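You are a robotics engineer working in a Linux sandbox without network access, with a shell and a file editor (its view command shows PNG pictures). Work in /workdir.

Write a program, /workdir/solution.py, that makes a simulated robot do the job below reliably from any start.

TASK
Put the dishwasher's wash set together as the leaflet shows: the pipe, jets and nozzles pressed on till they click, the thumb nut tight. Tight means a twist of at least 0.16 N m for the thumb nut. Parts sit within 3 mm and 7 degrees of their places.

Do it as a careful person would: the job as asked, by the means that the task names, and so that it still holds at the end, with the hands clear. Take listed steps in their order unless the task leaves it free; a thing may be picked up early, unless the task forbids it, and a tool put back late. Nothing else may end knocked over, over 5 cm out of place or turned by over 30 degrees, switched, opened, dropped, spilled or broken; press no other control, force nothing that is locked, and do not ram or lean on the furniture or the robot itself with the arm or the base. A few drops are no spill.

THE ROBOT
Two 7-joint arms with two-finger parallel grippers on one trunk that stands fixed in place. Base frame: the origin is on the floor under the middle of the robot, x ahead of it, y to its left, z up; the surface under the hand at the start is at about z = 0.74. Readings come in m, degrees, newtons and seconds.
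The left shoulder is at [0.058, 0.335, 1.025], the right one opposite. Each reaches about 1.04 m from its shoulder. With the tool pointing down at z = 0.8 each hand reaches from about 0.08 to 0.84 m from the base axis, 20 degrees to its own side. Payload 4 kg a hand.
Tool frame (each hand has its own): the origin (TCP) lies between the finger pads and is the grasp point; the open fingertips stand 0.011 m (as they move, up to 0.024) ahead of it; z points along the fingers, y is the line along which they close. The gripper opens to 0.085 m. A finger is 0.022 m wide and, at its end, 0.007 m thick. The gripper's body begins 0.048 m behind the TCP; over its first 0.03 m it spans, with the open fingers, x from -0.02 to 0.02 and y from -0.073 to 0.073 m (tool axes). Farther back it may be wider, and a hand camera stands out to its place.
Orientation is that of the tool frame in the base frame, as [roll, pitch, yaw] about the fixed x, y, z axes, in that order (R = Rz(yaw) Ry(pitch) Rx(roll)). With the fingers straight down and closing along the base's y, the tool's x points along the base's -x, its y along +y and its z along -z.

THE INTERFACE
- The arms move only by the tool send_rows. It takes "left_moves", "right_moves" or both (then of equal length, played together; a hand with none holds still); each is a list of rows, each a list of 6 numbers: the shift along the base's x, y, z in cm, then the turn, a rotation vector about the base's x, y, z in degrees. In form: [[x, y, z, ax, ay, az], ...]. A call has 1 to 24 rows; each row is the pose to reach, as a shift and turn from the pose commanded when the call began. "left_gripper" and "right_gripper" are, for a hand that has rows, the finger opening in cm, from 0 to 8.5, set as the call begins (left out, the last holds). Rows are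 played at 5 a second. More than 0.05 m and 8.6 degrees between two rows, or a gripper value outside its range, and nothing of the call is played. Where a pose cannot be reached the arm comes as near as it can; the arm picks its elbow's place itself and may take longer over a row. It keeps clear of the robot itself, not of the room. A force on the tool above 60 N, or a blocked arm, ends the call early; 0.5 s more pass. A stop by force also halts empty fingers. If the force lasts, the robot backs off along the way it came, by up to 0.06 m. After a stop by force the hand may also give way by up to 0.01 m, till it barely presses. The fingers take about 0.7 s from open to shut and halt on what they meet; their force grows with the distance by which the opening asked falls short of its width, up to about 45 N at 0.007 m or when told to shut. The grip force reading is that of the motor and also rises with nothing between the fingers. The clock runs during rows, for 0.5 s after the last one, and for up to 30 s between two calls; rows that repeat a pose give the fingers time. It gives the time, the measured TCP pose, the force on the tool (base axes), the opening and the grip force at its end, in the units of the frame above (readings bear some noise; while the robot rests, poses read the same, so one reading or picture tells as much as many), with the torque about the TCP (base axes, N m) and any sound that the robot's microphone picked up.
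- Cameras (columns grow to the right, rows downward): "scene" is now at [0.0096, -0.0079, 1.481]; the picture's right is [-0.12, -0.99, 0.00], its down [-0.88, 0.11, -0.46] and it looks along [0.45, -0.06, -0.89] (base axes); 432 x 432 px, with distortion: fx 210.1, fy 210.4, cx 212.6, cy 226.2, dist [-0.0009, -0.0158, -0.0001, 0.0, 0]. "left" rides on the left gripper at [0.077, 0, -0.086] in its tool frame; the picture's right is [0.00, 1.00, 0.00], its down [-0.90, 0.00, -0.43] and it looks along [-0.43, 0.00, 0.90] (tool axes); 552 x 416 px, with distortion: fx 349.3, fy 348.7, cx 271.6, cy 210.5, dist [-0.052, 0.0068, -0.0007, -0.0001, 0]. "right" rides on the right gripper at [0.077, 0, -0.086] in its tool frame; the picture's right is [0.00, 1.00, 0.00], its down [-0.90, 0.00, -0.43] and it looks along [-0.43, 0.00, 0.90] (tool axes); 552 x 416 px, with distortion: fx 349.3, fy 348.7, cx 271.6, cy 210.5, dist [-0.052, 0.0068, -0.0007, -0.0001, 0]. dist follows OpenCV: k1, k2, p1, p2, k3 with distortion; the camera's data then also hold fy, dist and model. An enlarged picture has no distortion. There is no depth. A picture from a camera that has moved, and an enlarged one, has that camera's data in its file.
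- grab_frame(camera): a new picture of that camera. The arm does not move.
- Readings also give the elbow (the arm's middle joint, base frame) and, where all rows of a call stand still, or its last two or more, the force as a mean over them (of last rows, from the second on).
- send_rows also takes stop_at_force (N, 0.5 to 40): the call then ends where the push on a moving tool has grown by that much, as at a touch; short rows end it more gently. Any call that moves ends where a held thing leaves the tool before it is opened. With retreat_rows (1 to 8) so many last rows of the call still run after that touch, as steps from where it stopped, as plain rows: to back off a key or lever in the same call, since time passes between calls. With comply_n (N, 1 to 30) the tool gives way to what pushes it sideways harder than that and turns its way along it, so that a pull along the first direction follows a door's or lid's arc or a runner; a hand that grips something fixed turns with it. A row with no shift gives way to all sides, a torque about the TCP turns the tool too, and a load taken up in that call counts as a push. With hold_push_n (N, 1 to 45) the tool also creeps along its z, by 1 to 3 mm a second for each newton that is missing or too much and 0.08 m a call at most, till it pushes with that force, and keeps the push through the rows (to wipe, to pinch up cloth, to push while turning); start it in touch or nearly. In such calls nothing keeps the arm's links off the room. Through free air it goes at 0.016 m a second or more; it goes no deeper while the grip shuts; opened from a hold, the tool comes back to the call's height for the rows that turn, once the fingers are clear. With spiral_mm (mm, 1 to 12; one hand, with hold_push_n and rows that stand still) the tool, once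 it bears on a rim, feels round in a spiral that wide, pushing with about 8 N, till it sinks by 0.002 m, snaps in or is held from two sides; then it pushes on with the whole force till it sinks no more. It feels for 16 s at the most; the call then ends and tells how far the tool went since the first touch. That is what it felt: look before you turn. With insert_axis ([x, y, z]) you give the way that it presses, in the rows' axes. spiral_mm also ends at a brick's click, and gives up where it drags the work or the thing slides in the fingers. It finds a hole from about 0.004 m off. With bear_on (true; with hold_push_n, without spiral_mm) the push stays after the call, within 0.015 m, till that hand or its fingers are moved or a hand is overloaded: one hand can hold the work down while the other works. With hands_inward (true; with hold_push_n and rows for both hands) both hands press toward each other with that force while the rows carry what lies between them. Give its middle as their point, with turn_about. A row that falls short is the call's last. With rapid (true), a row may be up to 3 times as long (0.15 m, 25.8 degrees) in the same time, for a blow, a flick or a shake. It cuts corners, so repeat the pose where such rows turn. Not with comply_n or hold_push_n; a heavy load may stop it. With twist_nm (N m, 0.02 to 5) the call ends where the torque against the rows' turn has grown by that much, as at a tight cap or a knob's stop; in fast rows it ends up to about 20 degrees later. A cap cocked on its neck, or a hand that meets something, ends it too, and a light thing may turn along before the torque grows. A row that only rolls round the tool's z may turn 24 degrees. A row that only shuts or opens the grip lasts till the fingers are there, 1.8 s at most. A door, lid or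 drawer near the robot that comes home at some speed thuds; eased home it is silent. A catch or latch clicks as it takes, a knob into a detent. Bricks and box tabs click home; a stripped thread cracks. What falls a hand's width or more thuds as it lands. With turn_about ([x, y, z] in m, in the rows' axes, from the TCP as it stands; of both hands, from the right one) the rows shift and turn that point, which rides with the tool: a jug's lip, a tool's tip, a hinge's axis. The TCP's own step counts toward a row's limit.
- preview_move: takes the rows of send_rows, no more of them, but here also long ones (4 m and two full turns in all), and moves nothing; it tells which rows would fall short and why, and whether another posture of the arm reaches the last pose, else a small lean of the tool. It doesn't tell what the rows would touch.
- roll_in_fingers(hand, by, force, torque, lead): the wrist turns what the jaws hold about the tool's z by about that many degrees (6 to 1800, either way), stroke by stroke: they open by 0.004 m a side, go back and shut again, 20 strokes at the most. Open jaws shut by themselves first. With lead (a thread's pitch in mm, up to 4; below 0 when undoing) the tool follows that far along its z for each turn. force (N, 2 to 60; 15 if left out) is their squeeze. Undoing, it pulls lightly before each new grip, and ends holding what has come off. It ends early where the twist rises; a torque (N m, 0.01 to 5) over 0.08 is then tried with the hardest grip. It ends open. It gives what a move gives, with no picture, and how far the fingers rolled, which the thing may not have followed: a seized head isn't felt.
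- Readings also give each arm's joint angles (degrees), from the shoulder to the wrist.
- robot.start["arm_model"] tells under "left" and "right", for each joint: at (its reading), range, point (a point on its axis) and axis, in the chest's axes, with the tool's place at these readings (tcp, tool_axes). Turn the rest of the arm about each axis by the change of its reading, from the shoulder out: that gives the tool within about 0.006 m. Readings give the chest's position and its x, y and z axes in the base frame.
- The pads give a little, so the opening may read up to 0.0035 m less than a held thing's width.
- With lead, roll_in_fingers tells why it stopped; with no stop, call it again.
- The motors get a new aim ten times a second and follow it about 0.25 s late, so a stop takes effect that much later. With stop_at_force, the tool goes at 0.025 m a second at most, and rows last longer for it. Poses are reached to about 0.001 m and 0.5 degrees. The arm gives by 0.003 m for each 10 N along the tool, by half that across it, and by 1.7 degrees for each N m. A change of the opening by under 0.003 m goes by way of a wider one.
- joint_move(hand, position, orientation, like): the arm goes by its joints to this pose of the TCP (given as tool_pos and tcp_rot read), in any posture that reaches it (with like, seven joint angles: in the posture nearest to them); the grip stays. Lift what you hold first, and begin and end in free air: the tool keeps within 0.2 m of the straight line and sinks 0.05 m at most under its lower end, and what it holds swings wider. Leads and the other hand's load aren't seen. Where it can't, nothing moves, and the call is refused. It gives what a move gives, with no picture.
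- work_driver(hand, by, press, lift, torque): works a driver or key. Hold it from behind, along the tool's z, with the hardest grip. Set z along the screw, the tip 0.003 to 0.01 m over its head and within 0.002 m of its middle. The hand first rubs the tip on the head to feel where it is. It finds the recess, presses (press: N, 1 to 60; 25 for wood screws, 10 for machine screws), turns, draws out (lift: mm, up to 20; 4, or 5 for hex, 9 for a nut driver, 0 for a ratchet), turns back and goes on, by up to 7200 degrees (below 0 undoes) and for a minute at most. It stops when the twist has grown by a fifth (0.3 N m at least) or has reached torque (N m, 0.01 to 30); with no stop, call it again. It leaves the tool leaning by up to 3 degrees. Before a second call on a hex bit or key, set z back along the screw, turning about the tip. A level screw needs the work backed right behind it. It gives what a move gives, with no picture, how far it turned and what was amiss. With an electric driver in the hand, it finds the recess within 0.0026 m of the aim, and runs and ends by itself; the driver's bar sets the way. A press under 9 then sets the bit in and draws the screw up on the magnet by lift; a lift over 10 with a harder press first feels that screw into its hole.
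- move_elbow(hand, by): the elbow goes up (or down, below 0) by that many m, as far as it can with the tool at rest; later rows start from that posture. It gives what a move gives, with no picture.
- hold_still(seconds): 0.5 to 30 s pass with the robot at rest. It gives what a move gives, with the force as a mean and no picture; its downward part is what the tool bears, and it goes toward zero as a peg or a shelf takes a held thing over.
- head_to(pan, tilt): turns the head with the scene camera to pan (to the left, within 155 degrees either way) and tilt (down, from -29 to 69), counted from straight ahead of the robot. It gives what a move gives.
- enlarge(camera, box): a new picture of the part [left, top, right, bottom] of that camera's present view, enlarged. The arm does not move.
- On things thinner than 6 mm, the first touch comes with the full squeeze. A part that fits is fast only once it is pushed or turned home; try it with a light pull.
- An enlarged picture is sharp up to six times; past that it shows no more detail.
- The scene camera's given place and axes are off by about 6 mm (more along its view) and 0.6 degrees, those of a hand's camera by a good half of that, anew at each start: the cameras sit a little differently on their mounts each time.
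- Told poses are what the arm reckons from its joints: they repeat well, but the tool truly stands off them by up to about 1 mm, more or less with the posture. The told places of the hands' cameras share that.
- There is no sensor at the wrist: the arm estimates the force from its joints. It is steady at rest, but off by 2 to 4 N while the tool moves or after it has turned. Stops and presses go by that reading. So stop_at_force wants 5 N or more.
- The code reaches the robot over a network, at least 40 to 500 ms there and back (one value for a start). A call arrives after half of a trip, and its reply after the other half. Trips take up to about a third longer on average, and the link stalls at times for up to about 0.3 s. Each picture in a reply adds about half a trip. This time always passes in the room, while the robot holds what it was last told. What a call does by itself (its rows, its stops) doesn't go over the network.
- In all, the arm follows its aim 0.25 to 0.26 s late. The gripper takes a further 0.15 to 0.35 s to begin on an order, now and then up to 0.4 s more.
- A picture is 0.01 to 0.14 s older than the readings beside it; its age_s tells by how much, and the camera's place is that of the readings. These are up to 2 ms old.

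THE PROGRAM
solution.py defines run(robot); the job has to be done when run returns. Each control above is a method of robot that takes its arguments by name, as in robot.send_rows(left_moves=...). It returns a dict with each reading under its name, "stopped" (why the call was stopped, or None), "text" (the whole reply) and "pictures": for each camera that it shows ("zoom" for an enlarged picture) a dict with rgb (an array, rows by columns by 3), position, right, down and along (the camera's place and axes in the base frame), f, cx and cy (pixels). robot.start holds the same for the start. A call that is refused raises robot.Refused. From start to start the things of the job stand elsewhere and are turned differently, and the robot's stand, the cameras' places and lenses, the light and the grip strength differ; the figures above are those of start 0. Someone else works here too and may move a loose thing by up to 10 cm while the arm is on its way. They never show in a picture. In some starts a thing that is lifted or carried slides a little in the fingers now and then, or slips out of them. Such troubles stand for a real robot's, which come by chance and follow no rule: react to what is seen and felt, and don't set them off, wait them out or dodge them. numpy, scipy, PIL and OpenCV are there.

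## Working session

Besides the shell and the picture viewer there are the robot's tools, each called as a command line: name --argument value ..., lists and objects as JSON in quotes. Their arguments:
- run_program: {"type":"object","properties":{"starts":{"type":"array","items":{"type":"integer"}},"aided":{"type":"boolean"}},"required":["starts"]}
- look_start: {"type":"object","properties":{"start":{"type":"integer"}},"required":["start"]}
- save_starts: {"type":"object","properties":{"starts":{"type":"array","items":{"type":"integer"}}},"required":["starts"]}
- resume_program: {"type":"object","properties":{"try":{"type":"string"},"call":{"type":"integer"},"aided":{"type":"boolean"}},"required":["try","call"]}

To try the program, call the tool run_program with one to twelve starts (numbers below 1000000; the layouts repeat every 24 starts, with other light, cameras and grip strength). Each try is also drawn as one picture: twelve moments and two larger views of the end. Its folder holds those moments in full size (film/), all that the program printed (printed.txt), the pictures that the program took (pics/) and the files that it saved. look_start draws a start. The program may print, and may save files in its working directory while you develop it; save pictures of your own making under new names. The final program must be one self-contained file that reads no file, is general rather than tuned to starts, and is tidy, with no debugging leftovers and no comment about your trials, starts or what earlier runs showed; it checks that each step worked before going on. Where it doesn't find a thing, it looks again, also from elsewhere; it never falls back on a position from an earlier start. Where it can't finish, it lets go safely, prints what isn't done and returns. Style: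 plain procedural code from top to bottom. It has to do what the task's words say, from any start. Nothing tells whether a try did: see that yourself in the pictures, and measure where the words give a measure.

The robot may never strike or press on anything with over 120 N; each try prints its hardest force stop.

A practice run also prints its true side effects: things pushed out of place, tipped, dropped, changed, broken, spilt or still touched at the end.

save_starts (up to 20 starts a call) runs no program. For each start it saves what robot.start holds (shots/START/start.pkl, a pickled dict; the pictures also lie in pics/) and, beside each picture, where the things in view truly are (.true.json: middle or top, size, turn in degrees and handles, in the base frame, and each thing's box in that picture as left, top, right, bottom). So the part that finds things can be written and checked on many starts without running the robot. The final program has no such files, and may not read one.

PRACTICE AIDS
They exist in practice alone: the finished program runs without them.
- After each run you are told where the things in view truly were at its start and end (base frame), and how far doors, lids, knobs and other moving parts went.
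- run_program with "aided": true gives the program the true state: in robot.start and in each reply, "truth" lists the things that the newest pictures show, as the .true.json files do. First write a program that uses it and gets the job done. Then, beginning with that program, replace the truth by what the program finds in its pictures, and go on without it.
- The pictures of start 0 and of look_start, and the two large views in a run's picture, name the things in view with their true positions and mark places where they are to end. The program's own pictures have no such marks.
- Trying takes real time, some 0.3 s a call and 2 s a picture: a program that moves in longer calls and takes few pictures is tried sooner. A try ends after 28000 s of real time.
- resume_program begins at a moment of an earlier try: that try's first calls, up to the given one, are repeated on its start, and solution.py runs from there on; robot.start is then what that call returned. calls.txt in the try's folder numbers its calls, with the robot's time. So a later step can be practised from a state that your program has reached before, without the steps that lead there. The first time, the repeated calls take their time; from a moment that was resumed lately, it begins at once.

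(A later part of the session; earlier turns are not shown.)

run_program --starts '[2,3,7]'

```text
start 2: the program ran to its end; ended at 802 s after 349 calls; force stops 0; side effects: none; picture: runs/017_start2/film.png
truly, at the start (base frame, m): sump plate middle [0.46, -0.003, 0.844], turned -87.0 degrees; filter basket middle [0.63, 0.434, 0.768], turned 162.0 degrees; filter basket middle [0.653, -0.13, 0.768], turned 136.0 degrees; bearing ring middle [0.413, 0.381, 0.745], turned -108.0 degrees; wash arm middle [0.489, 0.293, 0.752], turned -175.0 degrees; spacer middle [0.689, 0.244, 0.752], turned 84.0 degrees; rinse arm middle [0.525, -0.269, 0.75], turned -1.0 degrees; overflow pipe middle [0.425, -0.498, 0.771], turned -38.0 degrees; wash jet middle [0.608, 0.092, 0.748], turned 81.0 degrees; wash jet middle [0.477, 0.522, 0.748], turned 134.0 degrees; wash jet middle [0.511, 0.231, 0.748], turned -97.0 degrees; wash jet middle [0.341, 0.211, 0.748], turned 0.0 degrees; rinse nozzle middle [0.549, -0.432, 0.748], turned -37.0 degrees; rinse nozzle middle [0.363, -0.316, 0.748], turned 65.0 degrees; rinse nozzle middle [0.599, -0.361, 0.748], turned 159.0 degrees; rinse nozzle middle [0.384, -0.429, 0.748], turned -97.0 degrees
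truly, at the end (base frame, m): sump plate middle [0.46, -0.003, 0.844], turned -87.0 degrees; filter basket middle [0.425, -0.115, 0.782], turned 92.0 degrees; filter basket middle [0.416, 0.104, 0.782], turned -87.0 degrees; wash arm middle [0.48, -0.003, 0.88], turned 93.0 degrees; spacer middle [0.48, -0.003, 0.904], turned 56.0 degrees; rinse arm middle [0.48, -0.002, 0.926], turned 3.0 degrees; overflow pipe middle [0.402, -0.006, 0.821], turned 10.0 degrees; wash jet middle [0.477, 0.062, 0.893], turned 23.0 degrees; wash jet middle [0.486, -0.128, 0.893], turned 59.0 degrees; wash jet middle [0.483, -0.068, 0.893], turned -120.0 degrees; wash jet middle [0.474, 0.122, 0.893], turned 3.0 degrees; rinse nozzle middle [0.422, -0.005, 0.939], turned 96.0 degrees; rinse nozzle middle [0.368, -0.008, 0.939], turned -33.0 degrees; thumb nut middle [0.48, -0.002, 0.943], turned 142.0 degrees
tight True
straight True

start 3: the program ran to its end; ended at 946 s after 439 calls; force stops 0; side effects: none; picture: runs/017_start3/film.png
truly, at the start (base frame, m): sump plate middle [0.698, 0.031, 0.844], turned -88.0 degrees; filter basket middle [0.499, 0.074, 0.768], turned -87.0 degrees; filter basket middle [0.54, -0.317, 0.768], turned -159.0 degrees; bearing ring middle [0.676, 0.452, 0.745], turned -150.0 degrees; wash arm middle [0.635, 0.322, 0.752], turned 6.0 degrees; spacer middle [0.646, 0.548, 0.752], turned 171.0 degrees; rinse arm middle [0.549, -0.186, 0.75], turned 4.0 degrees; overflow pipe middle [0.858, -0.182, 0.771], turned -130.0 degrees; wash jet middle [0.507, 0.443, 0.748], turned -166.0 degrees; wash jet middle [0.393, 0.148, 0.748], turned -124.0 degrees; wash jet middle [0.603, 0.452, 0.748], turned 110.0 degrees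; wash jet middle [0.623, 0.231, 0.748], turned 148.0 degrees; rinse nozzle middle [0.484, -0.079, 0.748], turned -17.0 degrees; rinse nozzle middle [0.364, -0.297, 0.748], turned 152.0 degrees; rinse nozzle middle [0.627, -0.356, 0.748], turned 139.0 degrees; rinse nozzle middle [0.499, -0.389, 0.748], turned 52.0 degrees
truly, at the end (base frame, m): sump plate middle [0.698, 0.031, 0.844], turned -88.0 degrees; filter basket middle [0.654, 0.139, 0.782], turned -88.0 degrees; filter basket middle [0.662, -0.08, 0.782], turned -88.0 degrees; wash arm middle [0.718, 0.031, 0.88], turned -87.0 degrees; rinse arm middle [0.718, 0.031, 0.926], turned 2.0 degrees; overflow pipe middle [0.64, 0.028, 0.821], turned -114.0 degrees; wash jet middle [0.724, -0.094, 0.893], turned -134.0 degrees; wash jet middle [0.721, -0.034, 0.893], turned 178.0 degrees; wash jet middle [0.712, 0.156, 0.893], turned 83.0 degrees; wash jet middle [0.715, 0.096, 0.893], turned -179.0 degrees; rinse nozzle middle [0.661, 0.029, 0.939], turned 0.0 degrees; rinse nozzle middle [0.607, 0.027, 0.939], turned -38.0 degrees; rinse nozzle middle [0.776, 0.034, 0.939], turned 96.0 degrees; rinse nozzle middle [0.83, 0.036, 0.939], turned 114.0 degrees; thumb nut middle [0.718, 0.031, 0.943], turned -172.0 degrees
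tight True
straight True

start 7: the program ran to its end; ended at 867 s after 445 calls; force stops 0; side effects: none; picture: runs/017_start7/film.png
truly, at the start (base frame, m): sump plate middle [0.441, -0.019, 0.844], turned -90.0 degrees; filter basket middle [0.593, 0.422, 0.768], turned -96.0 degrees; filter basket middle [0.409, -0.407, 0.768], turned 109.0 degrees; bearing ring middle [0.458, 0.489, 0.745], turned -140.0 degrees; wash arm middle [0.62, 0.236, 0.752], turned 9.0 degrees; spacer middle [0.739, 0.06, 0.752], turned 149.0 degrees; rinse arm middle [0.702, -0.318, 0.75], turned -71.0 degrees; overflow pipe middle [0.576, -0.515, 0.771], turned 83.0 degrees; wash jet middle [0.396, 0.289, 0.748], turned 33.0 degrees; wash jet middle [0.689, 0.013, 0.748], turned 89.0 degrees; wash jet middle [0.33, 0.212, 0.748], turned 144.0 degrees; wash jet middle [0.609, 0.062, 0.748], turned -84.0 degrees; rinse nozzle middle [0.49, -0.292, 0.748], turned -17.0 degrees; rinse nozzle middle [0.589, -0.259, 0.748], turned 155.0 degrees; rinse nozzle middle [0.553, -0.376, 0.748], turned 27.0 degrees; rinse nozzle middle [0.666, -0.138, 0.748], turned -79.0 degrees
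truly, at the end (base frame, m): sump plate middle [0.441, -0.019, 0.844], turned -90.0 degrees; filter basket middle [0.401, 0.092, 0.782], turned 90.0 degrees; filter basket middle [0.4, -0.129, 0.782], turned -90.0 degrees; wash arm middle [0.461, -0.019, 0.88], turned -91.0 degrees; spacer middle [0.461, -0.019, 0.904], turned 134.0 degrees; rinse arm middle [0.461, -0.019, 0.926], turned 0.0 degrees; overflow pipe middle [0.383, -0.019, 0.821], turned 145.0 degrees; wash jet middle [0.46, -0.144, 0.893], turned -13.0 degrees; wash jet middle [0.46, -0.084, 0.893], turned 59.0 degrees; wash jet middle [0.462, 0.106, 0.893], turned 141.0 degrees; wash jet middle [0.461, 0.046, 0.893], turned -99.0 degrees; rinse nozzle middle [0.403, -0.019, 0.939], turned 11.0 degrees; thumb nut middle [0.461, -0.019, 0.943], turned 159.0 degrees
tight False
straight True
```

```bash
cd /workdir; ls; ls runs | tail -20; wc -l src/*.py; sed -n '/===== tighten/,$p' runs/017_start7/log.txt | cut -c1-260 | tail -60
```

```text
data
dev
pics
runs
shots
solution.py
src
start0
008_start10
008_start11
008_start3
008_start4
008_start6
008_start8
009_start8
010_start2
011_start2
011_start3
011_start5
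011_start6
012_start6
013_start6
014_start6
015_start6
016_start6
017_start2
017_start3
017_start7
  242 src/1_geometry.py
  262 src/2_pictures.py
  210 src/3_finding.py
  218 src/4_motion.py
  111 src/5_survey.py
  164 src/6_planning.py
  316 src/7_handling.py
   55 src/8_job.py
   61 src/9_debug.py
 1639 total
377 716    >  {'stop_at_force': 12} [460.1 -18.4 971.1 y169 t-0] F (-1.1 0.7 2.4) T (-0.06 -0.22 -0.04) gap 41.5
378 718 gripped (-0.617 0.701 5.76) 28.3 (-1.5 -1.7 2.2)
379 720    >  {'twist_nm': 0.35} [459.7 -18.2 971.2 y136 t-0] F (-0.5 1 -0.5) T (-0.11 -0.2 0.47) gap 26.8 stopped in row 6 (right hand): the torque grew by the amount asked; the commanded pose is now the measured one
380 723    >  {'twist_nm': 0.35} [460.2 -18.5 971.1 y128 t0] F (-0.6 -2 -0.4) T (0.04 -0.14 0.33) gap 28.1
381 728    >  {'twist_nm': 0.35} [459.6 -18.9 969.9 y-11 t-0] F (-0.9 -2.4 1.3) T (-0.06 -0.23 0.28) gap 28.3
383 729 seated nut <-0.5 0.4 -7.3 y0.0 t0.0> 0.947
385 736    >  {'stop_at_force': 12} [459.6 -18.4 971.3 y169 t-0] F (-1.1 -1.1 -0.4) T (0.07 -0.05 0.02) gap 40.8
386 737 gripped (-0.817 0.601 5.76) 28.3 (-0.5 -3.1 1.2)
387 738    >  {'twist_nm': 0.35} [459.4 -18.9 971.1 y164 t-0] F (-0.4 -0.7 -0.2) T (0.08 -0.2 0.07) gap 28.8 stopped in row 3 (right hand): the torque grew by the amount asked; the commanded pose is now the measured one
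388 741    >  {'twist_nm': 0.35} [459.4 -18.8 971.1 y156 t-0] F (-0.9 -1 1.1) T (0.06 -0.26 0.05) gap 28.8
389 742    >  {'twist_nm': 0.35} [460.1 -18.7 971.2 y134 t-0] F (0.9 1 -1.1) T (-0.1 0.03 0.26) gap 27.1 stopped in row 5 (right hand): the torque grew by the amount asked; the commanded pose is now the measured one
390 745    >  {'twist_nm': 0.35} [460.0 -18.2 971.2 y127 t-0] F (-0.2 0.1 0.6) T (0.06 -0.13 0.3) gap 28.3
391 750    >  {'twist_nm': 0.35} [458.9 -19.0 970.4 y-10 t-0] F (-0.9 -3.7 0.7) T (0.03 -0.43 0.52) gap 28.3
393 751 seated nut <-0.4 0.6 -7.5 y0.0 t0.0> 0.924
395 758    >  {'stop_at_force': 12} [459.6 -18.6 971.4 y169 t-0] F (0.6 0.6 -0.4) T (0.01 0.09 0) gap 41.5
396 760 gripped (-1.02 0.701 5.86) 28.3 (0.3 -1 0.1)
397 762    >  {'twist_nm': 0.35} [459.7 -18.1 971.3 y135 t-0] F (0 -0.6 0.6) T (0.12 -0.1 0.23) gap 27.1 stopped in row 6 (right hand): the torque grew by the amount asked; the commanded pose is now the measured one
398 764    >  {'twist_nm': 0.35} [459.8 -18.2 971.2 y133 t-0] F (0 -0.4 0.2) T (0.07 0.09 0.21) gap 27.1 stopped in row 3 (right hand): the torque grew by the amount asked; the commanded pose is now the measured one
399 766    >  {'twist_nm': 0.35} [459.4 -17.3 971.1 y126 t-0] F (-0.7 -0.7 -1) T (0.24 -0.34 0.11) gap 28.3
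400 772    >  {'twist_nm': 0.35} [459.1 -19.1 970.3 y-10 t0] F (-4.2 -1.9 2) T (-0.29 -0.66 0.47) gap 28.3
402 773 seated nut <-0.2 0.4 -7.3 y0.0 t0.0> 0.932
404 779    >  {'stop_at_force': 12} [459.6 -17.9 971.5 y169 t-0] F (-0.9 0 0) T (0.14 -0.02 0) gap 41.5
405 781 gripped (-1.42 0.901 6.06) 28.3 (-1.3 -3.2 0.8)
406 783    >  {'twist_nm': 0.35} [459.2 -17.2 971.6 y132 t-0] F (-0.7 0.2 1) T (-0.13 -0.1 0.14) gap 27.6 stopped in row 7 (right hand): the torque grew by the amount asked; the commanded pose is now the measured one
407 786    >  {'twist_nm': 0.35} [459.1 -16.5 971.5 y125 t-0] F (0.2 2.3 -0.2) T (0.1 -0.26 0.24) gap 28.3
408 792    >  {'twist_nm': 0.35} [459.0 -18.9 970.7 y-10 t-0] F (-2.9 -4.1 0.2) T (0.12 -0.31 0.43) gap 28.3
410 793 seated nut <-0.4 0.6 -7.3 y0.0 t0.0> 0.939
412 800    >  {'stop_at_force': 12} [459.0 -17.0 971.5 y169 t-0] F (-1.5 -0.8 0.8) T (0.2 -0.11 0.01) gap 40.4
413 801 gripped (-1.92 1.1 6.06) 28.3 (-2.3 -3.8 1.5)
414 803    >  {'twist_nm': 0.35} [458.4 -16.2 971.5 y132 t-0] F (-2.2 -0.7 0.3) T (0.2 -0.28 0.23) gap 27.6 stopped in row 7 (right hand): the torque grew by the amount asked; the commanded pose is now the measured one
415 806    >  {'twist_nm': 0.35} [458.6 -15.9 971.5 y125 t-0] F (0 3.6 -0.1) T (-0.14 -0.21 0.38) gap 28.3
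416 810    >  {'twist_nm': 0.35} [458.9 -18.8 970.6 y-10 t-0] F (-0.5 -4.9 0.1) T (0.05 -0.26 0.43) gap 28.3
418 811 seated nut <-0.5 0.3 -7.2 y0.0 t0.0> 0.932
420 818    >  {'stop_at_force': 12} [457.9 -16.7 971.6 y169 t-0] F (-0.7 0.8 0.7) T (-0.04 -0.02 0.06) gap 40.4
421 819 gripped (-3.02 1.5 6.26) 28.3 (-1.5 -1.7 1.9)
422 820    >  {'twist_nm': 0.35} [458.6 -14.1 974.8 y156 t-0] F (-0.3 -1.4 1) T (-0.04 -0.22 0.14) gap 0 stopped in row 4 (right hand): the held thing left the tool; the commanded pose is now the measured one
423 822    >  {'twist_nm': 0.35} [458.6 -13.7 974.9 y148 t-0] F (-0.3 -0.9 0.3) T (0.13 0.19 -0.25) gap 0
424 828    >  {'twist_nm': 0.35} [458.5 -13.9 974.9 y59 t-0] F (-2.4 -1.8 0.7) T (0.31 -0.43 0.33) gap 0 stopped in row 13 (right hand): the torque grew by the amount asked; the commanded pose is now the measured on
425 830    >  {'twist_nm': 0.35} [458.4 -13.3 975.1 y51 t-0] F (-1.2 0.1 0) T (-0.1 -0.2 -0.01) gap 0
426 832    >  {'twist_nm': 0.35} [458.7 -13.0 975.0 y-10 t0] F (1.5 -0.3 1.1) T (0.07 -0.29 -0.05) gap 0
428 834 seated nut <-0.4 0.4 -7.5 y0.0 t0.0> 0.931
430 840    >  {'stop_at_force': 12} [458.4 -13.7 975.9 y169 t-0] F (0.9 -1.1 0.2) T (0.26 0.23 -0.1) gap 40.8
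431 842 gripped (-2.12 6 10.3) 0 (0.4 -1.1 0.1)
431 842 NUT False -7
433 844 ===== straighten
433 844 route right 7 cost 7.33 room 30 strain 0 to [494.5 -63.2 1089.7 y125 t20]
434 847 route right 4 cost 4.33 room 30 strain 0 to [477.7 -118.1 1069.3 y98 t35]
436 849 swing rinse arm 282 <-0.1 -0.4 -0.2 y-0.4 t0.0> 0.865
436 849 swing wash arm 284 <-0.1 0.3 -0.5 y0.1 t0.0> 0.884
436 849 STRAIGHTEN 0.0981 -2.05
436 849 route right 10 cost 10.3 room 30 strain 0 to [348.6 -22.7 998.8 y167 t0]
438 856    >  {'stop_at_force': 12} [348.4 -22.9 958.7 y167 t-0] F (0.5 1.4 0.7) T (-0.22 0.17 0.17) gap 25.6
439 857 gripped (-0.257 -0.299 0.0846) 13.9 (0.2 1.5 -0.1)
440 858    >  {'stop_at_force': 12} [348.6 -18.7 958.8 y164 t-0] F (0.2 -1.5 0.3) T (0.25 0 -0.02) gap 13.9
442 861 route right 7 cost 7.33 room 30 strain 0 to [488.8 -67.1 1089.7 y117 t20]
444 863 swing rinse arm 282 <0.0 0.5 -0.1 y-2.0 t0.0> 0.883
444 863 swing wash arm 288 <-0.7 0.2 -0.4 y0.0 t0.0> 0.913
444 863 STRAIGHTEN 0.06 -0.0883
444 863 route right 10 cost 10.3 room 30 strain 0.107 to [405.2 -462.9 1030.0 y64 t0]
445 867 ===== end
```

```bash
cd /workdir; cat src/1_geometry.py src/2_pictures.py
```

```text
"""Put the dishwasher's wash set together with a two-armed robot.

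The head camera surveys the table. Each hand camera is calibrated on the sump plate and then
measures every part before it is gripped, while it is held and after it has been seated.

Lengths are in metres and angles in degrees; only the drawings of the things are in millimetres.
A hand's pose is [x, y, z, yaw, tilt]: yaw is the direction of its camera side, and a positive tilt
swings the fingers toward that side. A thing's place is a 4 x 4 frame at the middle of its
underside; the plate's frame is at the middle of its top, with x along its length.
"""
import cv2
import numpy as np
from scipy import ndimage
from scipy.spatial.transform import Rotation

MM = 0.001
TABLE_Z = 0.74
SIDE = {"left": 1, "right": -1}
SHOULDER = {hand: np.array([0.058, 0.335 * side, 1.025]) for hand, side in SIDE.items()}
UPPER_ARM, FOREARM, WRIST_TO_TCP = 0.4208, 0.3143, 0.3095
CAMERA_POSITION, CAMERA_PITCH = (0.077, 0.0, -0.086), 25.5
WIDE_OPEN = 0.085
FINGER_PLAY = 0.012
HOVER = 0.07
AMPLE_ROOM = 0.03
WALL_GAP = 0.2
SURE = 0.85

PLATE_HEIGHT = 49 * MM
SPINDLE = (0, 20)
SOCKET = (0, -58)
HOLES = [(-110, -40), (110, -40)]

# body: (radius, height) profiles of the turned pieces; marks: circles that show on the top;
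# bar: half length, half width at the hub and at the end, height; studs: distances from the hub;
# grip: width, and height of the fingertips; entry: how far the part travels into its seat;
# seat: how high its underside then is above the plate.
PARTS = {
    "basket": dict(body=[[(19, 0), (21.3, 3), (21.3, 35)], [(27.7, 35.5), (27.7, 38.2)]],
                   marks=[(17, 38.4)], colour="red", grip=(9, 42), entry=35, seat=-35),
    "pipe": dict(body=[[(13, 0), (13, 13)], [(16.9, 13), (16.9, 61), (16, 62)]],
                 marks=[(10.3, 61.3)], colour="grey", grip=(34, 34), entry=10, seat=1.5, clicks=True),
    "ring": dict(body=[[(15.2, 0), (15.9, 0.8), (15.9, 9.2), (15.2, 10)]],
                 marks=[(6.3, 9.2)], colour="white", grip=(32, 1.5), entry=91, seat=69),
    "wash arm": dict(body=[[(21, 0), (21, 24)]], marks=[(20.25, 24), (7.1, 24)], colour="steel",
                     bar=(150, 16, 10.7, 16), studs=(65, 125), stud=(4.5, 23), slant=12, grip=(42, 9), entry=81, seat=79),
    "jet": dict(body=[[(9.4, 0.2), (9.55, 12.6), (4.7, 17)]],
                marks=[(2.85, 17)], colour="blue", grip=(19, 2.5), entry=7, seat=95, clicks=True),
    "spacer": dict(body=[[(11.3, 0), (12, 0.7), (12, 23.3), (11.3, 24)]],
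                   marks=[(6.3, 23.2)], colour="black", grip=(24, 8), entry=57, seat=103),
    "rinse arm": dict(body=[[(16, 0), (16, 18)]], marks=[(15.2, 18), (7.1, 18)], colour="steel",
                      bar=(140, 7, 7, 14), studs=(58, 112), stud=(3, 21), slant=25, grip=(32, 3), entry=33, seat=127),
    "nozzle": dict(body=[[(6.95, 0.2), (7.09, 12.4), (3.4, 16.8)]],
                   marks=[(2.07, 16.8)], colour="yellow", grip=(14, 2.5), entry=7, seat=141, clicks=True),
    "nut": dict(body=[[(8.5, 0), (8.5, 5)], [(14.5, 5), (14.5, 15), (13.8, 15.6)]],
                marks=[(14, 15.5), (4.35, 15.6)], colour="yellow", grip=(29, 5), entry=7, seat=153),
}
ARMS = {"wash arm": 0, "rinse arm": 90}
CARRIER = {"jet": "wash arm", "nozzle": "rinse arm"}
STEPS = [(kind, index) for kind in PARTS for index in range({"basket": 2, "jet": 4, "nozzle": 4}.get(kind, 1))]
HANDLE = (21, 4.5, 38, 56)
NUT_TRAVEL, NUT_PITCH, NUT_TWIST = 7 * MM, 1.25 * MM, 0.35

# What the program knows at the moment; run() fills it.
world = {}


# ---------------------------------------------------------------- frames and shapes

def wrap(angle, period=360):
    return (angle + period / 2) % period - period / 2


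def heading(vector):
    return np.degrees(np.arctan2(vector[1], vector[0]))


def toward(angle):
    angle = np.radians(angle)
    return np.stack([np.cos(angle), np.sin(angle), 0 * angle], -1)


def unit(vectors):
    return vectors / (np.linalg.norm(vectors, axis=-1, keepdims=True) + 1e-12)


def frame(position=(0, 0, 0), yaw=0.0, pitch=0.0):
    (cy, cp), (sy, sp) = np.cos(np.radians([yaw, pitch])), np.sin(np.radians([yaw, pitch]))
    return np.array([[cy * cp, -sy, -cy * sp, position[0]], [sy * cp, cy, -sy * sp, position[1]],
                     [sp, 0, cp, position[2]], [0, 0, 0, 1]])


def nudge(shift=(0, 0, 0), turn=(0, 0, 0)):
    """The frame of a shift and a rotation vector."""
    result = frame(shift)
    result[:3, :3] = Rotation.from_rotvec(turn, degrees=True).as_matrix()
    return result


def moved(place, points):
    return np.asarray(points) @ place[:3, :3].T + place[:3, 3]


def tool_frame(pose):
    return frame(pose[:3], pose[3], pose[4]) * [1, -1, -1, 1]


def pose_of(tool):
    return np.array([*tool[:3, 3], heading([-tool[1, 1], tool[0, 1]]), heading([-tool[2, 2], tool[2, 0]])])


def raised(pose, height):
    return pose + [0, 0, height, 0, 0]


def between(a, b, step):
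    a, b = np.array(a, float), np.array(b, float)
    return np.linspace(a, b, 2 + int(np.linalg.norm(b - a, axis=-1).max() / step))


def turned(profile, centre=(0, 0)):
    """Surface points of a convex turned piece."""
    rings = np.vstack([between(a, b, 6) for a, b in zip(profile, profile[1:] + [(2, profile[-1][1])])])
    return np.vstack([r * toward(np.arange(0, 360, 10)) + [*centre, z] for r, z in rings]) * MM


def bar(length, near, far, bottom, top):
    """Surface points of a bar along x that tapers from its middle to both ends."""
    sections = [[(x, -w, bottom), (x, -w, top), (x, w, top), (x, w, bottom)]
                for x, w in [(-length, far), (0, near), (length, far)]]
    rails = np.vstack([between(a, b, 6) for a, b in zip(sections, sections[1:])])
    return np.vstack([between(rails[:, i], rails[:, i + 1], 6) for i in range(3)]).reshape(-1, 3) * MM


def on_leaflet(across, up):
    """Points on the leaflet's leaning board, measured from the middle of its lower edge."""
    across, up = np.meshgrid(across, up)
    return np.stack([0.512 * up, across, 0.859 * up], -1).reshape(-1, 3) * MM


def build_solids():
    """Every thing as a list of convex pieces."""
    solids = {kind: [turned(profile) for profile in part["body"]] for kind, part in PARTS.items()}
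    solids["basket"].append(bar(HANDLE[0], HANDLE[1], *HANDLE[1:]))
    for kind in ARMS:
        (length, near, far, top), (radius, height) = PARTS[kind]["bar"], PARTS[kind]["stud"]
        solids[kind].append(bar(length, near, far, 0, top))
        solids[kind] += [turned([(radius, top), (radius, height)], (end * x, 0))
                         for x in PARTS[kind]["studs"] for end in (-1, 1)]
    solids["plate"] = [bar(165, 95, 95, -4, 0), turned([(19, 0), (19, 11)], SOCKET),
                       turned([(15, 0), (15, 69)], SPINDLE), turned([(6, 69), (6, 146), (4, 160)], SPINDLE)]
    solids["plate"] += [turned([(11, -49), (8, -4)], (x, y)) for x in (-150, 150) for y in (-80, 80)]
    solids["leaflet"] = [on_leaflet(np.linspace(-215, 215, 40), np.linspace(0, 305, 28))]
    return solids


SOLIDS = build_solids()


def fingertip(gap):
    """How far the fingertips stand ahead of the TCP at this opening."""
    return np.sqrt(0.0571 ** 2 - (gap / 2 - 0.0049) ** 2) - 0.0325


def hand_boxes(gap):
    """The hand as boxes [low corner, high corner] in its tool frame, the two pads first."""
    tip, half = fingertip(gap), gap / 2
    fingers = [(0.011, half, half + 0.008, tip - 0.012, tip),
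               (0.011, half, half + 0.016, tip - 0.028, tip - 0.012),
               (0.012, half, half + 0.024, tip - 0.04, tip - 0.028),
               (0.02, half, half + 0.032, tip - 0.06, tip - 0.04),
               (0.02, half, min(half + 0.05, 0.075), -0.06, tip - 0.06)]
    boxes = [[(-x, min(side * near, side * far), back), (x, max(side * near, side * far), front)]
             for x, near, far, back, front in fingers for side in (-1, 1)]
    body = [(-0.02, 0.02, 0.062 + 0.14 * gap, -0.1, -0.048), (-0.038, 0.038, 0.038, -0.16, -0.083),
            (-0.046, 0.046, 0.046, -0.36, -0.14), (0.06, 0.1, 0.024, -0.115, -0.078),
            (0.03, 0.07, 0.01, -0.13, -0.098), (0.03, 0.08, 0.047, -0.165, -0.13),
            (-0.058, -0.03, 0.02, -0.12, -0.072)]
    return np.array(boxes + [[(x0, -y, back), (x1, y, front)] for x0, x1, y, back, front in body])


def corners(boxes):
    return np.stack([boxes[:, [i & 1, i >> 1 & 1, i >> 2], [0, 1, 2]] for i in range(8)], 1)


def arm_surface(hand, elbow, tool):
    """Surface points of the upper arm, the forearm and the hand, drawn generously."""
    wrist, palm = moved(tool, [(0, 0, -WRIST_TO_TCP), (0.015, 0, -0.075)])
    ball = np.vstack([np.cos(a) * toward(np.arange(0, 360, 30)) + [0, 0, np.sin(a)] for a in np.linspace(-1.3, 1.3, 5)])
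    links = [(SHOULDER[hand] + 0.075 * ball, elbow + 0.07 * ball), (elbow + 0.07 * ball, wrist + 0.06 * ball),
             (wrist + 0.06 * ball, palm + 0.11 * ball)]
    return [between(a, b, 0.03).reshape(-1, 3) for a, b in links]


def on_plate(hand, xy=(0, 0), height=0, yaw=0):
    """A place on the plate, where this hand has measured it."""
    return world["plate_for"].get(hand, world["plate"]) @ frame(np.array([*xy, height]) * MM, yaw)


def about_spindle(hand, turn, rise=0.0):
    """The motion that turns things about the spindle."""
    return on_plate(hand, SPINDLE) @ frame((0, 0, rise), turn) @ np.linalg.inv(on_plate(hand, SPINDLE))


def table_height():
    return world["plate"][2, 3] - PLATE_HEIGHT


def of_kind(kind, seated):
    return [thing for thing in world["things"] if thing["kind"] == kind and thing["seated"] == seated]


def nearest_loose(kind, place, within):
    ways = [(np.linalg.norm((thing["place"] - place)[:2, 3]), thing) for thing in of_kind(kind, False)]
    return min(ways + [(within, None)], key=lambda way: way[0])[1]


def body_of(kind):
    return SOLIDS[kind][:len(PARTS[kind]["body"])]


def radius_of(kind):
    return max(radius for profile in PARTS[kind]["body"] for radius, _ in profile) * MM


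def bounds_of(kind):
    return np.array([(points.min(0), points.max(0)) for points in SOLIDS[kind]])


def middle_of(kind, place):
    return moved(place, (0, 0, np.vstack(SOLIDS[kind])[:, 2].max() / 2))


def remember(kind, place, seated=False, score=SURE):
    world["things"].append(dict(kind=kind, place=place, seated=seated, score=min(score, SURE)))
    return world["things"][-1]


def forget(thing):
    world["things"] = [other for other in world["things"] if other is not thing]


# ---------------------------------------------------------------- readings and pictures

def command(name, **arguments):
    reply = getattr(world["robot"], name)(**arguments)
    if "left_tool_pos" in reply:
        world["reading"] = reply
    dbg_call(name, arguments, reply)  #dbg
    return reply


def reading(hand, name):
    return np.array(world["reading"][hand + "_" + name], float)


def wrist_roll(hand):
    return -SIDE[hand] * reading(hand, "joint angles")[6]


def tool_now(hand):
    tool = frame(reading(hand, "tool_pos"))
    tool[:3, :3] = Rotation.from_euler("xyz", reading(hand, "tcp_rot"), degrees=True).as_matrix()
    return tool


def camera_frame(view, correction):
    """Where the camera truly is: the correction holds its shift and turn on its mount, then the
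    lean of what carries it."""
    carrier = view["carrier"].copy()
    carrier[:3, :3] = nudge(turn=correction[6:])[:3, :3] @ carrier[:3, :3]
    return carrier @ view["mount"] @ nudge(correction[:3], correction[3:6])


def corrected(view, correction=None):
    correction = world["correction"][view["camera"]] if correction is None else correction
    return dict(view, frame=camera_frame(view, correction))


def hand_view(hand, tool, gap=WIDE_OPEN):
    """The hand camera's view from this tool frame, still without a picture."""
    lens = world["robot"].start["pictures"][hand]
    mount = frame(CAMERA_POSITION, 0, CAMERA_PITCH) @ frame(yaw=90)
    return corrected(dict(camera=hand, carrier=tool, mount=mount, f=lens["f"], size=lens["rgb"].shape[1::-1],
                          centre=np.array([lens["cx"], lens["cy"]]) - 0.5, robot=list(moved(tool, corners(hand_boxes(gap)[:11])))))


def take_picture(camera, box=None):
    """A new view, free of distortion; with a box, an enlarged one."""
    if box is None:
        picture = command("grab_frame", camera=camera)["pictures"][camera]
    else:
        picture = command("enlarge", camera=camera, box=[int(round(v)) for v in box])["pictures"]["zoom"]
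    rgb, f, centre = np.ascontiguousarray(picture["rgb"]), picture["f"], np.array([picture["cx"], picture["cy"]]) - 0.5
    if "dist" in picture:
        lens, ideal = (np.array([[f, 0, centre[0]], [0, fy, centre[1]], [0, 0, 1]]) for fy in (picture["fy"], f))
        maps = cv2.initUndistortRectifyMap(lens, np.array(picture["dist"], float), None, ideal, rgb.shape[1::-1], cv2.CV_32F)
        rgb = cv2.remap(rgb, *maps, cv2.INTER_CUBIC, borderMode=cv2.BORDER_REPLICATE)
    if camera == "scene":
        view = dict(camera=camera, carrier=frame(picture["position"]), mount=frame(), robot=[])
        view["carrier"][:3, :3] = np.transpose([picture["right"], picture["down"], picture["along"]])
    else:
        view = hand_view(camera, tool_now(camera), reading(camera, "finger_gap"))
    for hand in SIDE:
        if hand != camera:
            view["robot"] += arm_surface(hand, reading(hand, "elbow"), tool_now(hand))
    return corrected(dict(view, rgb=rgb, f=f, centre=centre, size=rgb.shape[1::-1]))


def take_close_up(hand, point, radius):
    """An enlarged view of what lies within this radius of a point."""
    view = hand_view(hand, tool_now(hand))
    size = np.array(view["size"])
    half = size * np.clip(radius * pixels_per_metre(view, point) / size[1], 0.1, 0.5)
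    middle = np.clip(project(view, point), half, size - half)
    return take_picture(hand, [*(middle - half), *(middle + half)])


def project(view, points):
    local = (points - view["frame"][:3, 3]) @ view["frame"][:3, :3]
    return view["centre"] + view["f"] * local[..., :2] / np.maximum(local[..., 2:], 0.002)


def back_project(view, pixels, height):
    rays = np.insert((np.asarray(pixels, float) - view["centre"]) / view["f"], 2, 1, axis=-1) @ view["frame"][:3, :3].T
    return view["frame"][:3, 3] + rays * (height - view["frame"][2, 3]) / np.minimum(rays[..., 2:], -0.05)


def pixels_per_metre(view, point):
    return view["f"] / np.linalg.norm(point - view["frame"][:3, 3])


def sample(image, pixels):
    """The image's values at these pixels, and 0 outside it."""
    grid = np.clip(pixels, -9, 30000).reshape(-1, pixels.shape[-2], 2).astype(np.float32)
    values = np.concatenate([cv2.remap(image, grid[i:i + 30000], None, cv2.INTER_LINEAR) for i in range(0, len(grid), 30000)])
    return values.reshape(pixels.shape[:-1] + image.shape[2:])


def blank_out(image, view, solids, margin=0.0):
    """Set the image to 0 where these convex solids show in it."""
    for points in solids:
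        points = points[(points - view["frame"][:3, 3]) @ view["frame"][:3, 2] > 0.02]
        if len(points) > 2:
            hull = cv2.convexHull(np.round(np.clip(project(view, points), -20000, 20000)).astype(np.int32))
            cv2.fillConvexPoly(image, hull, 0)
            cv2.polylines(image, [hull], True, 0, 1 + int(2 * margin * pixels_per_metre(view, points.mean(0))))
    return image


def solids_of(things):
    return [moved(thing["place"], points) for thing in things for points in SOLIDS[thing["kind"]]]


def open_sight(view, solids=(), margin=0.0005):
    """1 where neither the robot nor these solids are in the way."""
    sight = np.pad(np.ones((view["size"][1] - 8, view["size"][0] - 8), np.float32), 4)
    return blank_out(sight, view, [*view["robot"], *solids], margin)


# ---------------------------------------------------------------- fitting edges
# An outline is an array of tiny segments, each a pair of points on an edge.

def circle_outline(radius, height, centre=(0, 0), count=36):
    angles = np.linspace(0, 360, count, endpoint=False)[:, None] + [0, 0.1]
    return (radius * toward(angles) + [*centre, height]) * MM


def line_outline(a, b, step):
    points = between(a, b, step)[1:-1]
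    return np.stack([points, points + 1e-3 * (np.array(b) - a)], 1) * MM


def rectangle_outline(x, y, height, step):
    points = [(-x, -y, height), (x, -y, height), (x, y, height), (-x, y, height)]
    return np.vstack([line_outline(points[i - 1], points[i], step) for i in range(4)])


def plate_outline():
    return np.vstack([rectangle_outline(165, 95, 0, 7)] + [circle_outline(22.7, 0, hole) for hole in HOLES])


def bar_outline(kind):
    """The edges of a spray arm's top, away from its hub."""
    length, near, far, top = PARTS[kind]["bar"]
    edges = []
    for end in (-1, 1):
        edges += [line_outline((end * 26, side * near, top), (end * (length - 8), side * far, top), 3) for side in (-1, 1)]
        edges += [circle_outline(*PARTS[kind]["stud"], (end * x, 0), 10) for x in PARTS[kind]["studs"]]
    return np.vstack(edges)


def silhouette(view, pieces, place, count=60):
    """The outline that these convex pieces show against their background, in their own frame."""
    pixels = [project(view, moved(place, points)).astype(np.float32) for points in pieces]
    hulls = [cv2.convexHull(points, returnPoints=False)[:, 0] for points in pixels]
    segments = []
    for i, hull in enumerate(hulls):
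        loop = np.append(hull, hull[0])
        way = np.append(0, np.cumsum(np.linalg.norm(np.diff(pixels[i][loop], axis=0), axis=1)))
        stops = way[-1] * (np.arange(count)[:, None] + [0, 0.2]) / count
        for segment in np.stack([np.interp(stops, way, axis) for axis in pieces[i][loop].T], -1):
            pixel = tuple(map(float, project(view, moved(place, segment[0]))))
            if all(cv2.pointPolygonTest(pixels[j][hulls[j]], pixel, False) < 0 for j in range(len(hulls)) if j != i):
                segments.append(segment)
    return np.array(segments)


def stud_outline(view, kind, seat):
    """The edges of the stud on which a jet or nozzle sits."""
    radius, height = PARTS[CARRIER[kind]]["stud"][0], PARTS[kind]["entry"]
    profile = [(radius, 0), (radius, height - 0.8), (radius - 0.8, height)]
    return np.vstack([silhouette(view, [turned(profile)], seat), circle_outline(*profile[-1])])


def part_outline(view, kind, place):
    """The edges of a part that can be relied on; the sides of steel parts mirror their surroundings."""
    edges = [bar_outline(kind)[::3] if kind in ARMS else silhouette(view, body_of(kind), place)]
    eye = moved(np.linalg.inv(place), view["frame"][:3, 3])
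    if unit(eye)[2] > 0.3:
        edges += [circle_outline(*mark) for mark in PARTS[kind]["marks"]]
        if kind == "basket":
            edges[-1] = edges[-1][np.abs(edges[-1][:, 0, 1]) > 9 * MM]
            edges.append(rectangle_outline(HANDLE[0], HANDLE[1] - 0.5, HANDLE[3], 2))
    return np.vstack(edges)


def in_sight(view, outline, place, solids=()):
    return outline[sample(open_sight(view, solids), project(view, moved(place, outline[:, 0]))) > 0.99]


def edge_agreement(view, outline, places, blur):
    """For each place, how well the outline lies along edges of the picture (1 at best)."""
    image = cv2.GaussianBlur(np.sqrt(view["rgb"].astype(np.float32) + 4), (0, 0), blur)
    dx, dy = (cv2.Sobel(image, -1, *order) * blur / 8 for order in [(1, 0), (0, 1)])
    xx, yy, xy = (dx * dx).sum(2), (dy * dy).sum(2), (dx * dy).sum(2)
    scale = cv2.dilate(xx + yy, np.ones((2 * int(1.5 * blur) + 1,) * 2)) + 0.2 ** 2
    field = np.dstack([xx - yy, 2 * xy]) / scale[..., None]
    places = np.asarray(places)
    pixels = project(view, np.einsum("pij,nkj->pnki", places[:, :3, :3], outline) + places[:, None, None, :3, 3])
    tx, ty = np.moveaxis(unit(pixels[:, :, 1] - pixels[:, :, 0]), -1, 0)
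    values = sample(field, pixels[:, :, 0])
    return (values[..., 0] * (ty * ty - tx * tx) - values[..., 1] * 2 * tx * ty).mean(1)


def nearest_edges(image, segments, window):
    """For each segment in the picture: its normal, the offset to the edge, and whether there is one."""
    along = unit(segments[:, 1] - segments[:, 0])
    normal = along[:, ::-1] * [1, -1]
    steps = np.arange(-window - 1.5, window + 1.6, 0.5)
    line = segments[:, :1] + steps[:, None] * normal[:, None]
    profile = sum(sample(image, line + shift * along[:, None]) for shift in (-1.5, 0, 1.5)) / 3
    slope = np.linalg.norm(profile[:, 2:] - profile[:, :-2], axis=2)
    before, here, after, steps = slope[:, :-2], slope[:, 1:-1], slope[:, 2:], steps[2:-2]
    merit = np.sqrt(here) * (here >= before) * (here > after) * np.exp(-0.7 * (steps / window) ** 2)
    best = np.arange(len(segments)), merit.argmax(1)
    bend = np.minimum(before[best] - 2 * here[best] + after[best], -1e-6)
    offset = steps[best[1]] + 0.25 * np.clip((before[best] - after[best]) / bend, -1, 1)
    return normal, offset, (merit[best] > 0) & (here[best] > 2.5)


def fit_edges(views, segments, spread, windows):
    """Find the corrections x for which segments(x), one array for each view, lie on edges.

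    spread tells how large each correction is likely to be, windows how many pixels are searched
    in each round. Returns x and the share of the segments that ended on an edge."""
    images = [cv2.GaussianBlur(view["rgb"].astype(np.float32), (0, 0), 0.9) for view in views]
    spread = np.array(spread, float)
    x = np.zeros(len(spread))
    if min(map(len, segments(x))) < 12:
        return x, 0.0
    for window in windows:
        now = segments(x * spread)
        normal, offset, found = map(np.concatenate, zip(*[nearest_edges(*pair, window) for pair in zip(images, now)]))
        shifts = [np.vstack(segments((x + step) * spread)) - np.vstack(now) for step in 0.01 * np.eye(len(x))]
        jacobian = np.transpose([(shift[:, 0] * normal).sum(1) / 0.01 for shift in shifts])
        miss = offset
        for tolerance in window * np.array([1, 0.5, 0.3, 0.2, 0.2]):
            weighted = jacobian.T * found / (1 + (miss / tolerance) ** 2) / (0.4 * window) ** 2
            step = np.linalg.solve(weighted @ jacobian + np.eye(len(x)), weighted @ offset - x)
            miss = offset - jacobian @ step
        x = x + step
    dbg_fit(views, segments(x * spread), found & (np.abs(miss) < 0.6 * windows[-1]))  #dbg
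    return x * spread, np.mean(found & (np.abs(miss) < 0.6 * windows[-1]))


def fit_place(view, outline, guesses, freedom):
    """Pick the best of the guessed places and refine it; returns the place and the fit's quality.

    freedom is the likely error of that guess: shifts along its axes, then turns about them."""
    if len(outline) < 12:
        return guesses[0], 0.0
    scale = MM * pixels_per_metre(view, guesses[len(guesses) // 2][:3, 3])
    guess = guesses[np.argmax(edge_agreement(view, outline, guesses, max(1.0, 0.5 * scale)))]
    windows = np.maximum(scale * np.array([1.5, 1, 0.7]), [3, 2.5, 2])
    x, quality = fit_edges([view], lambda x: [project(view, moved(guess @ nudge(x[:3], x[3:]), outline))], freedom, windows)
    return guess @ nudge(x[:3], x[3:]), quality


def spread_out(place, reach, step):
    steps = np.arange(-reach, reach + step / 2, step)
    return [frame((x, y, 0)) @ place for x in steps for y in steps]
```

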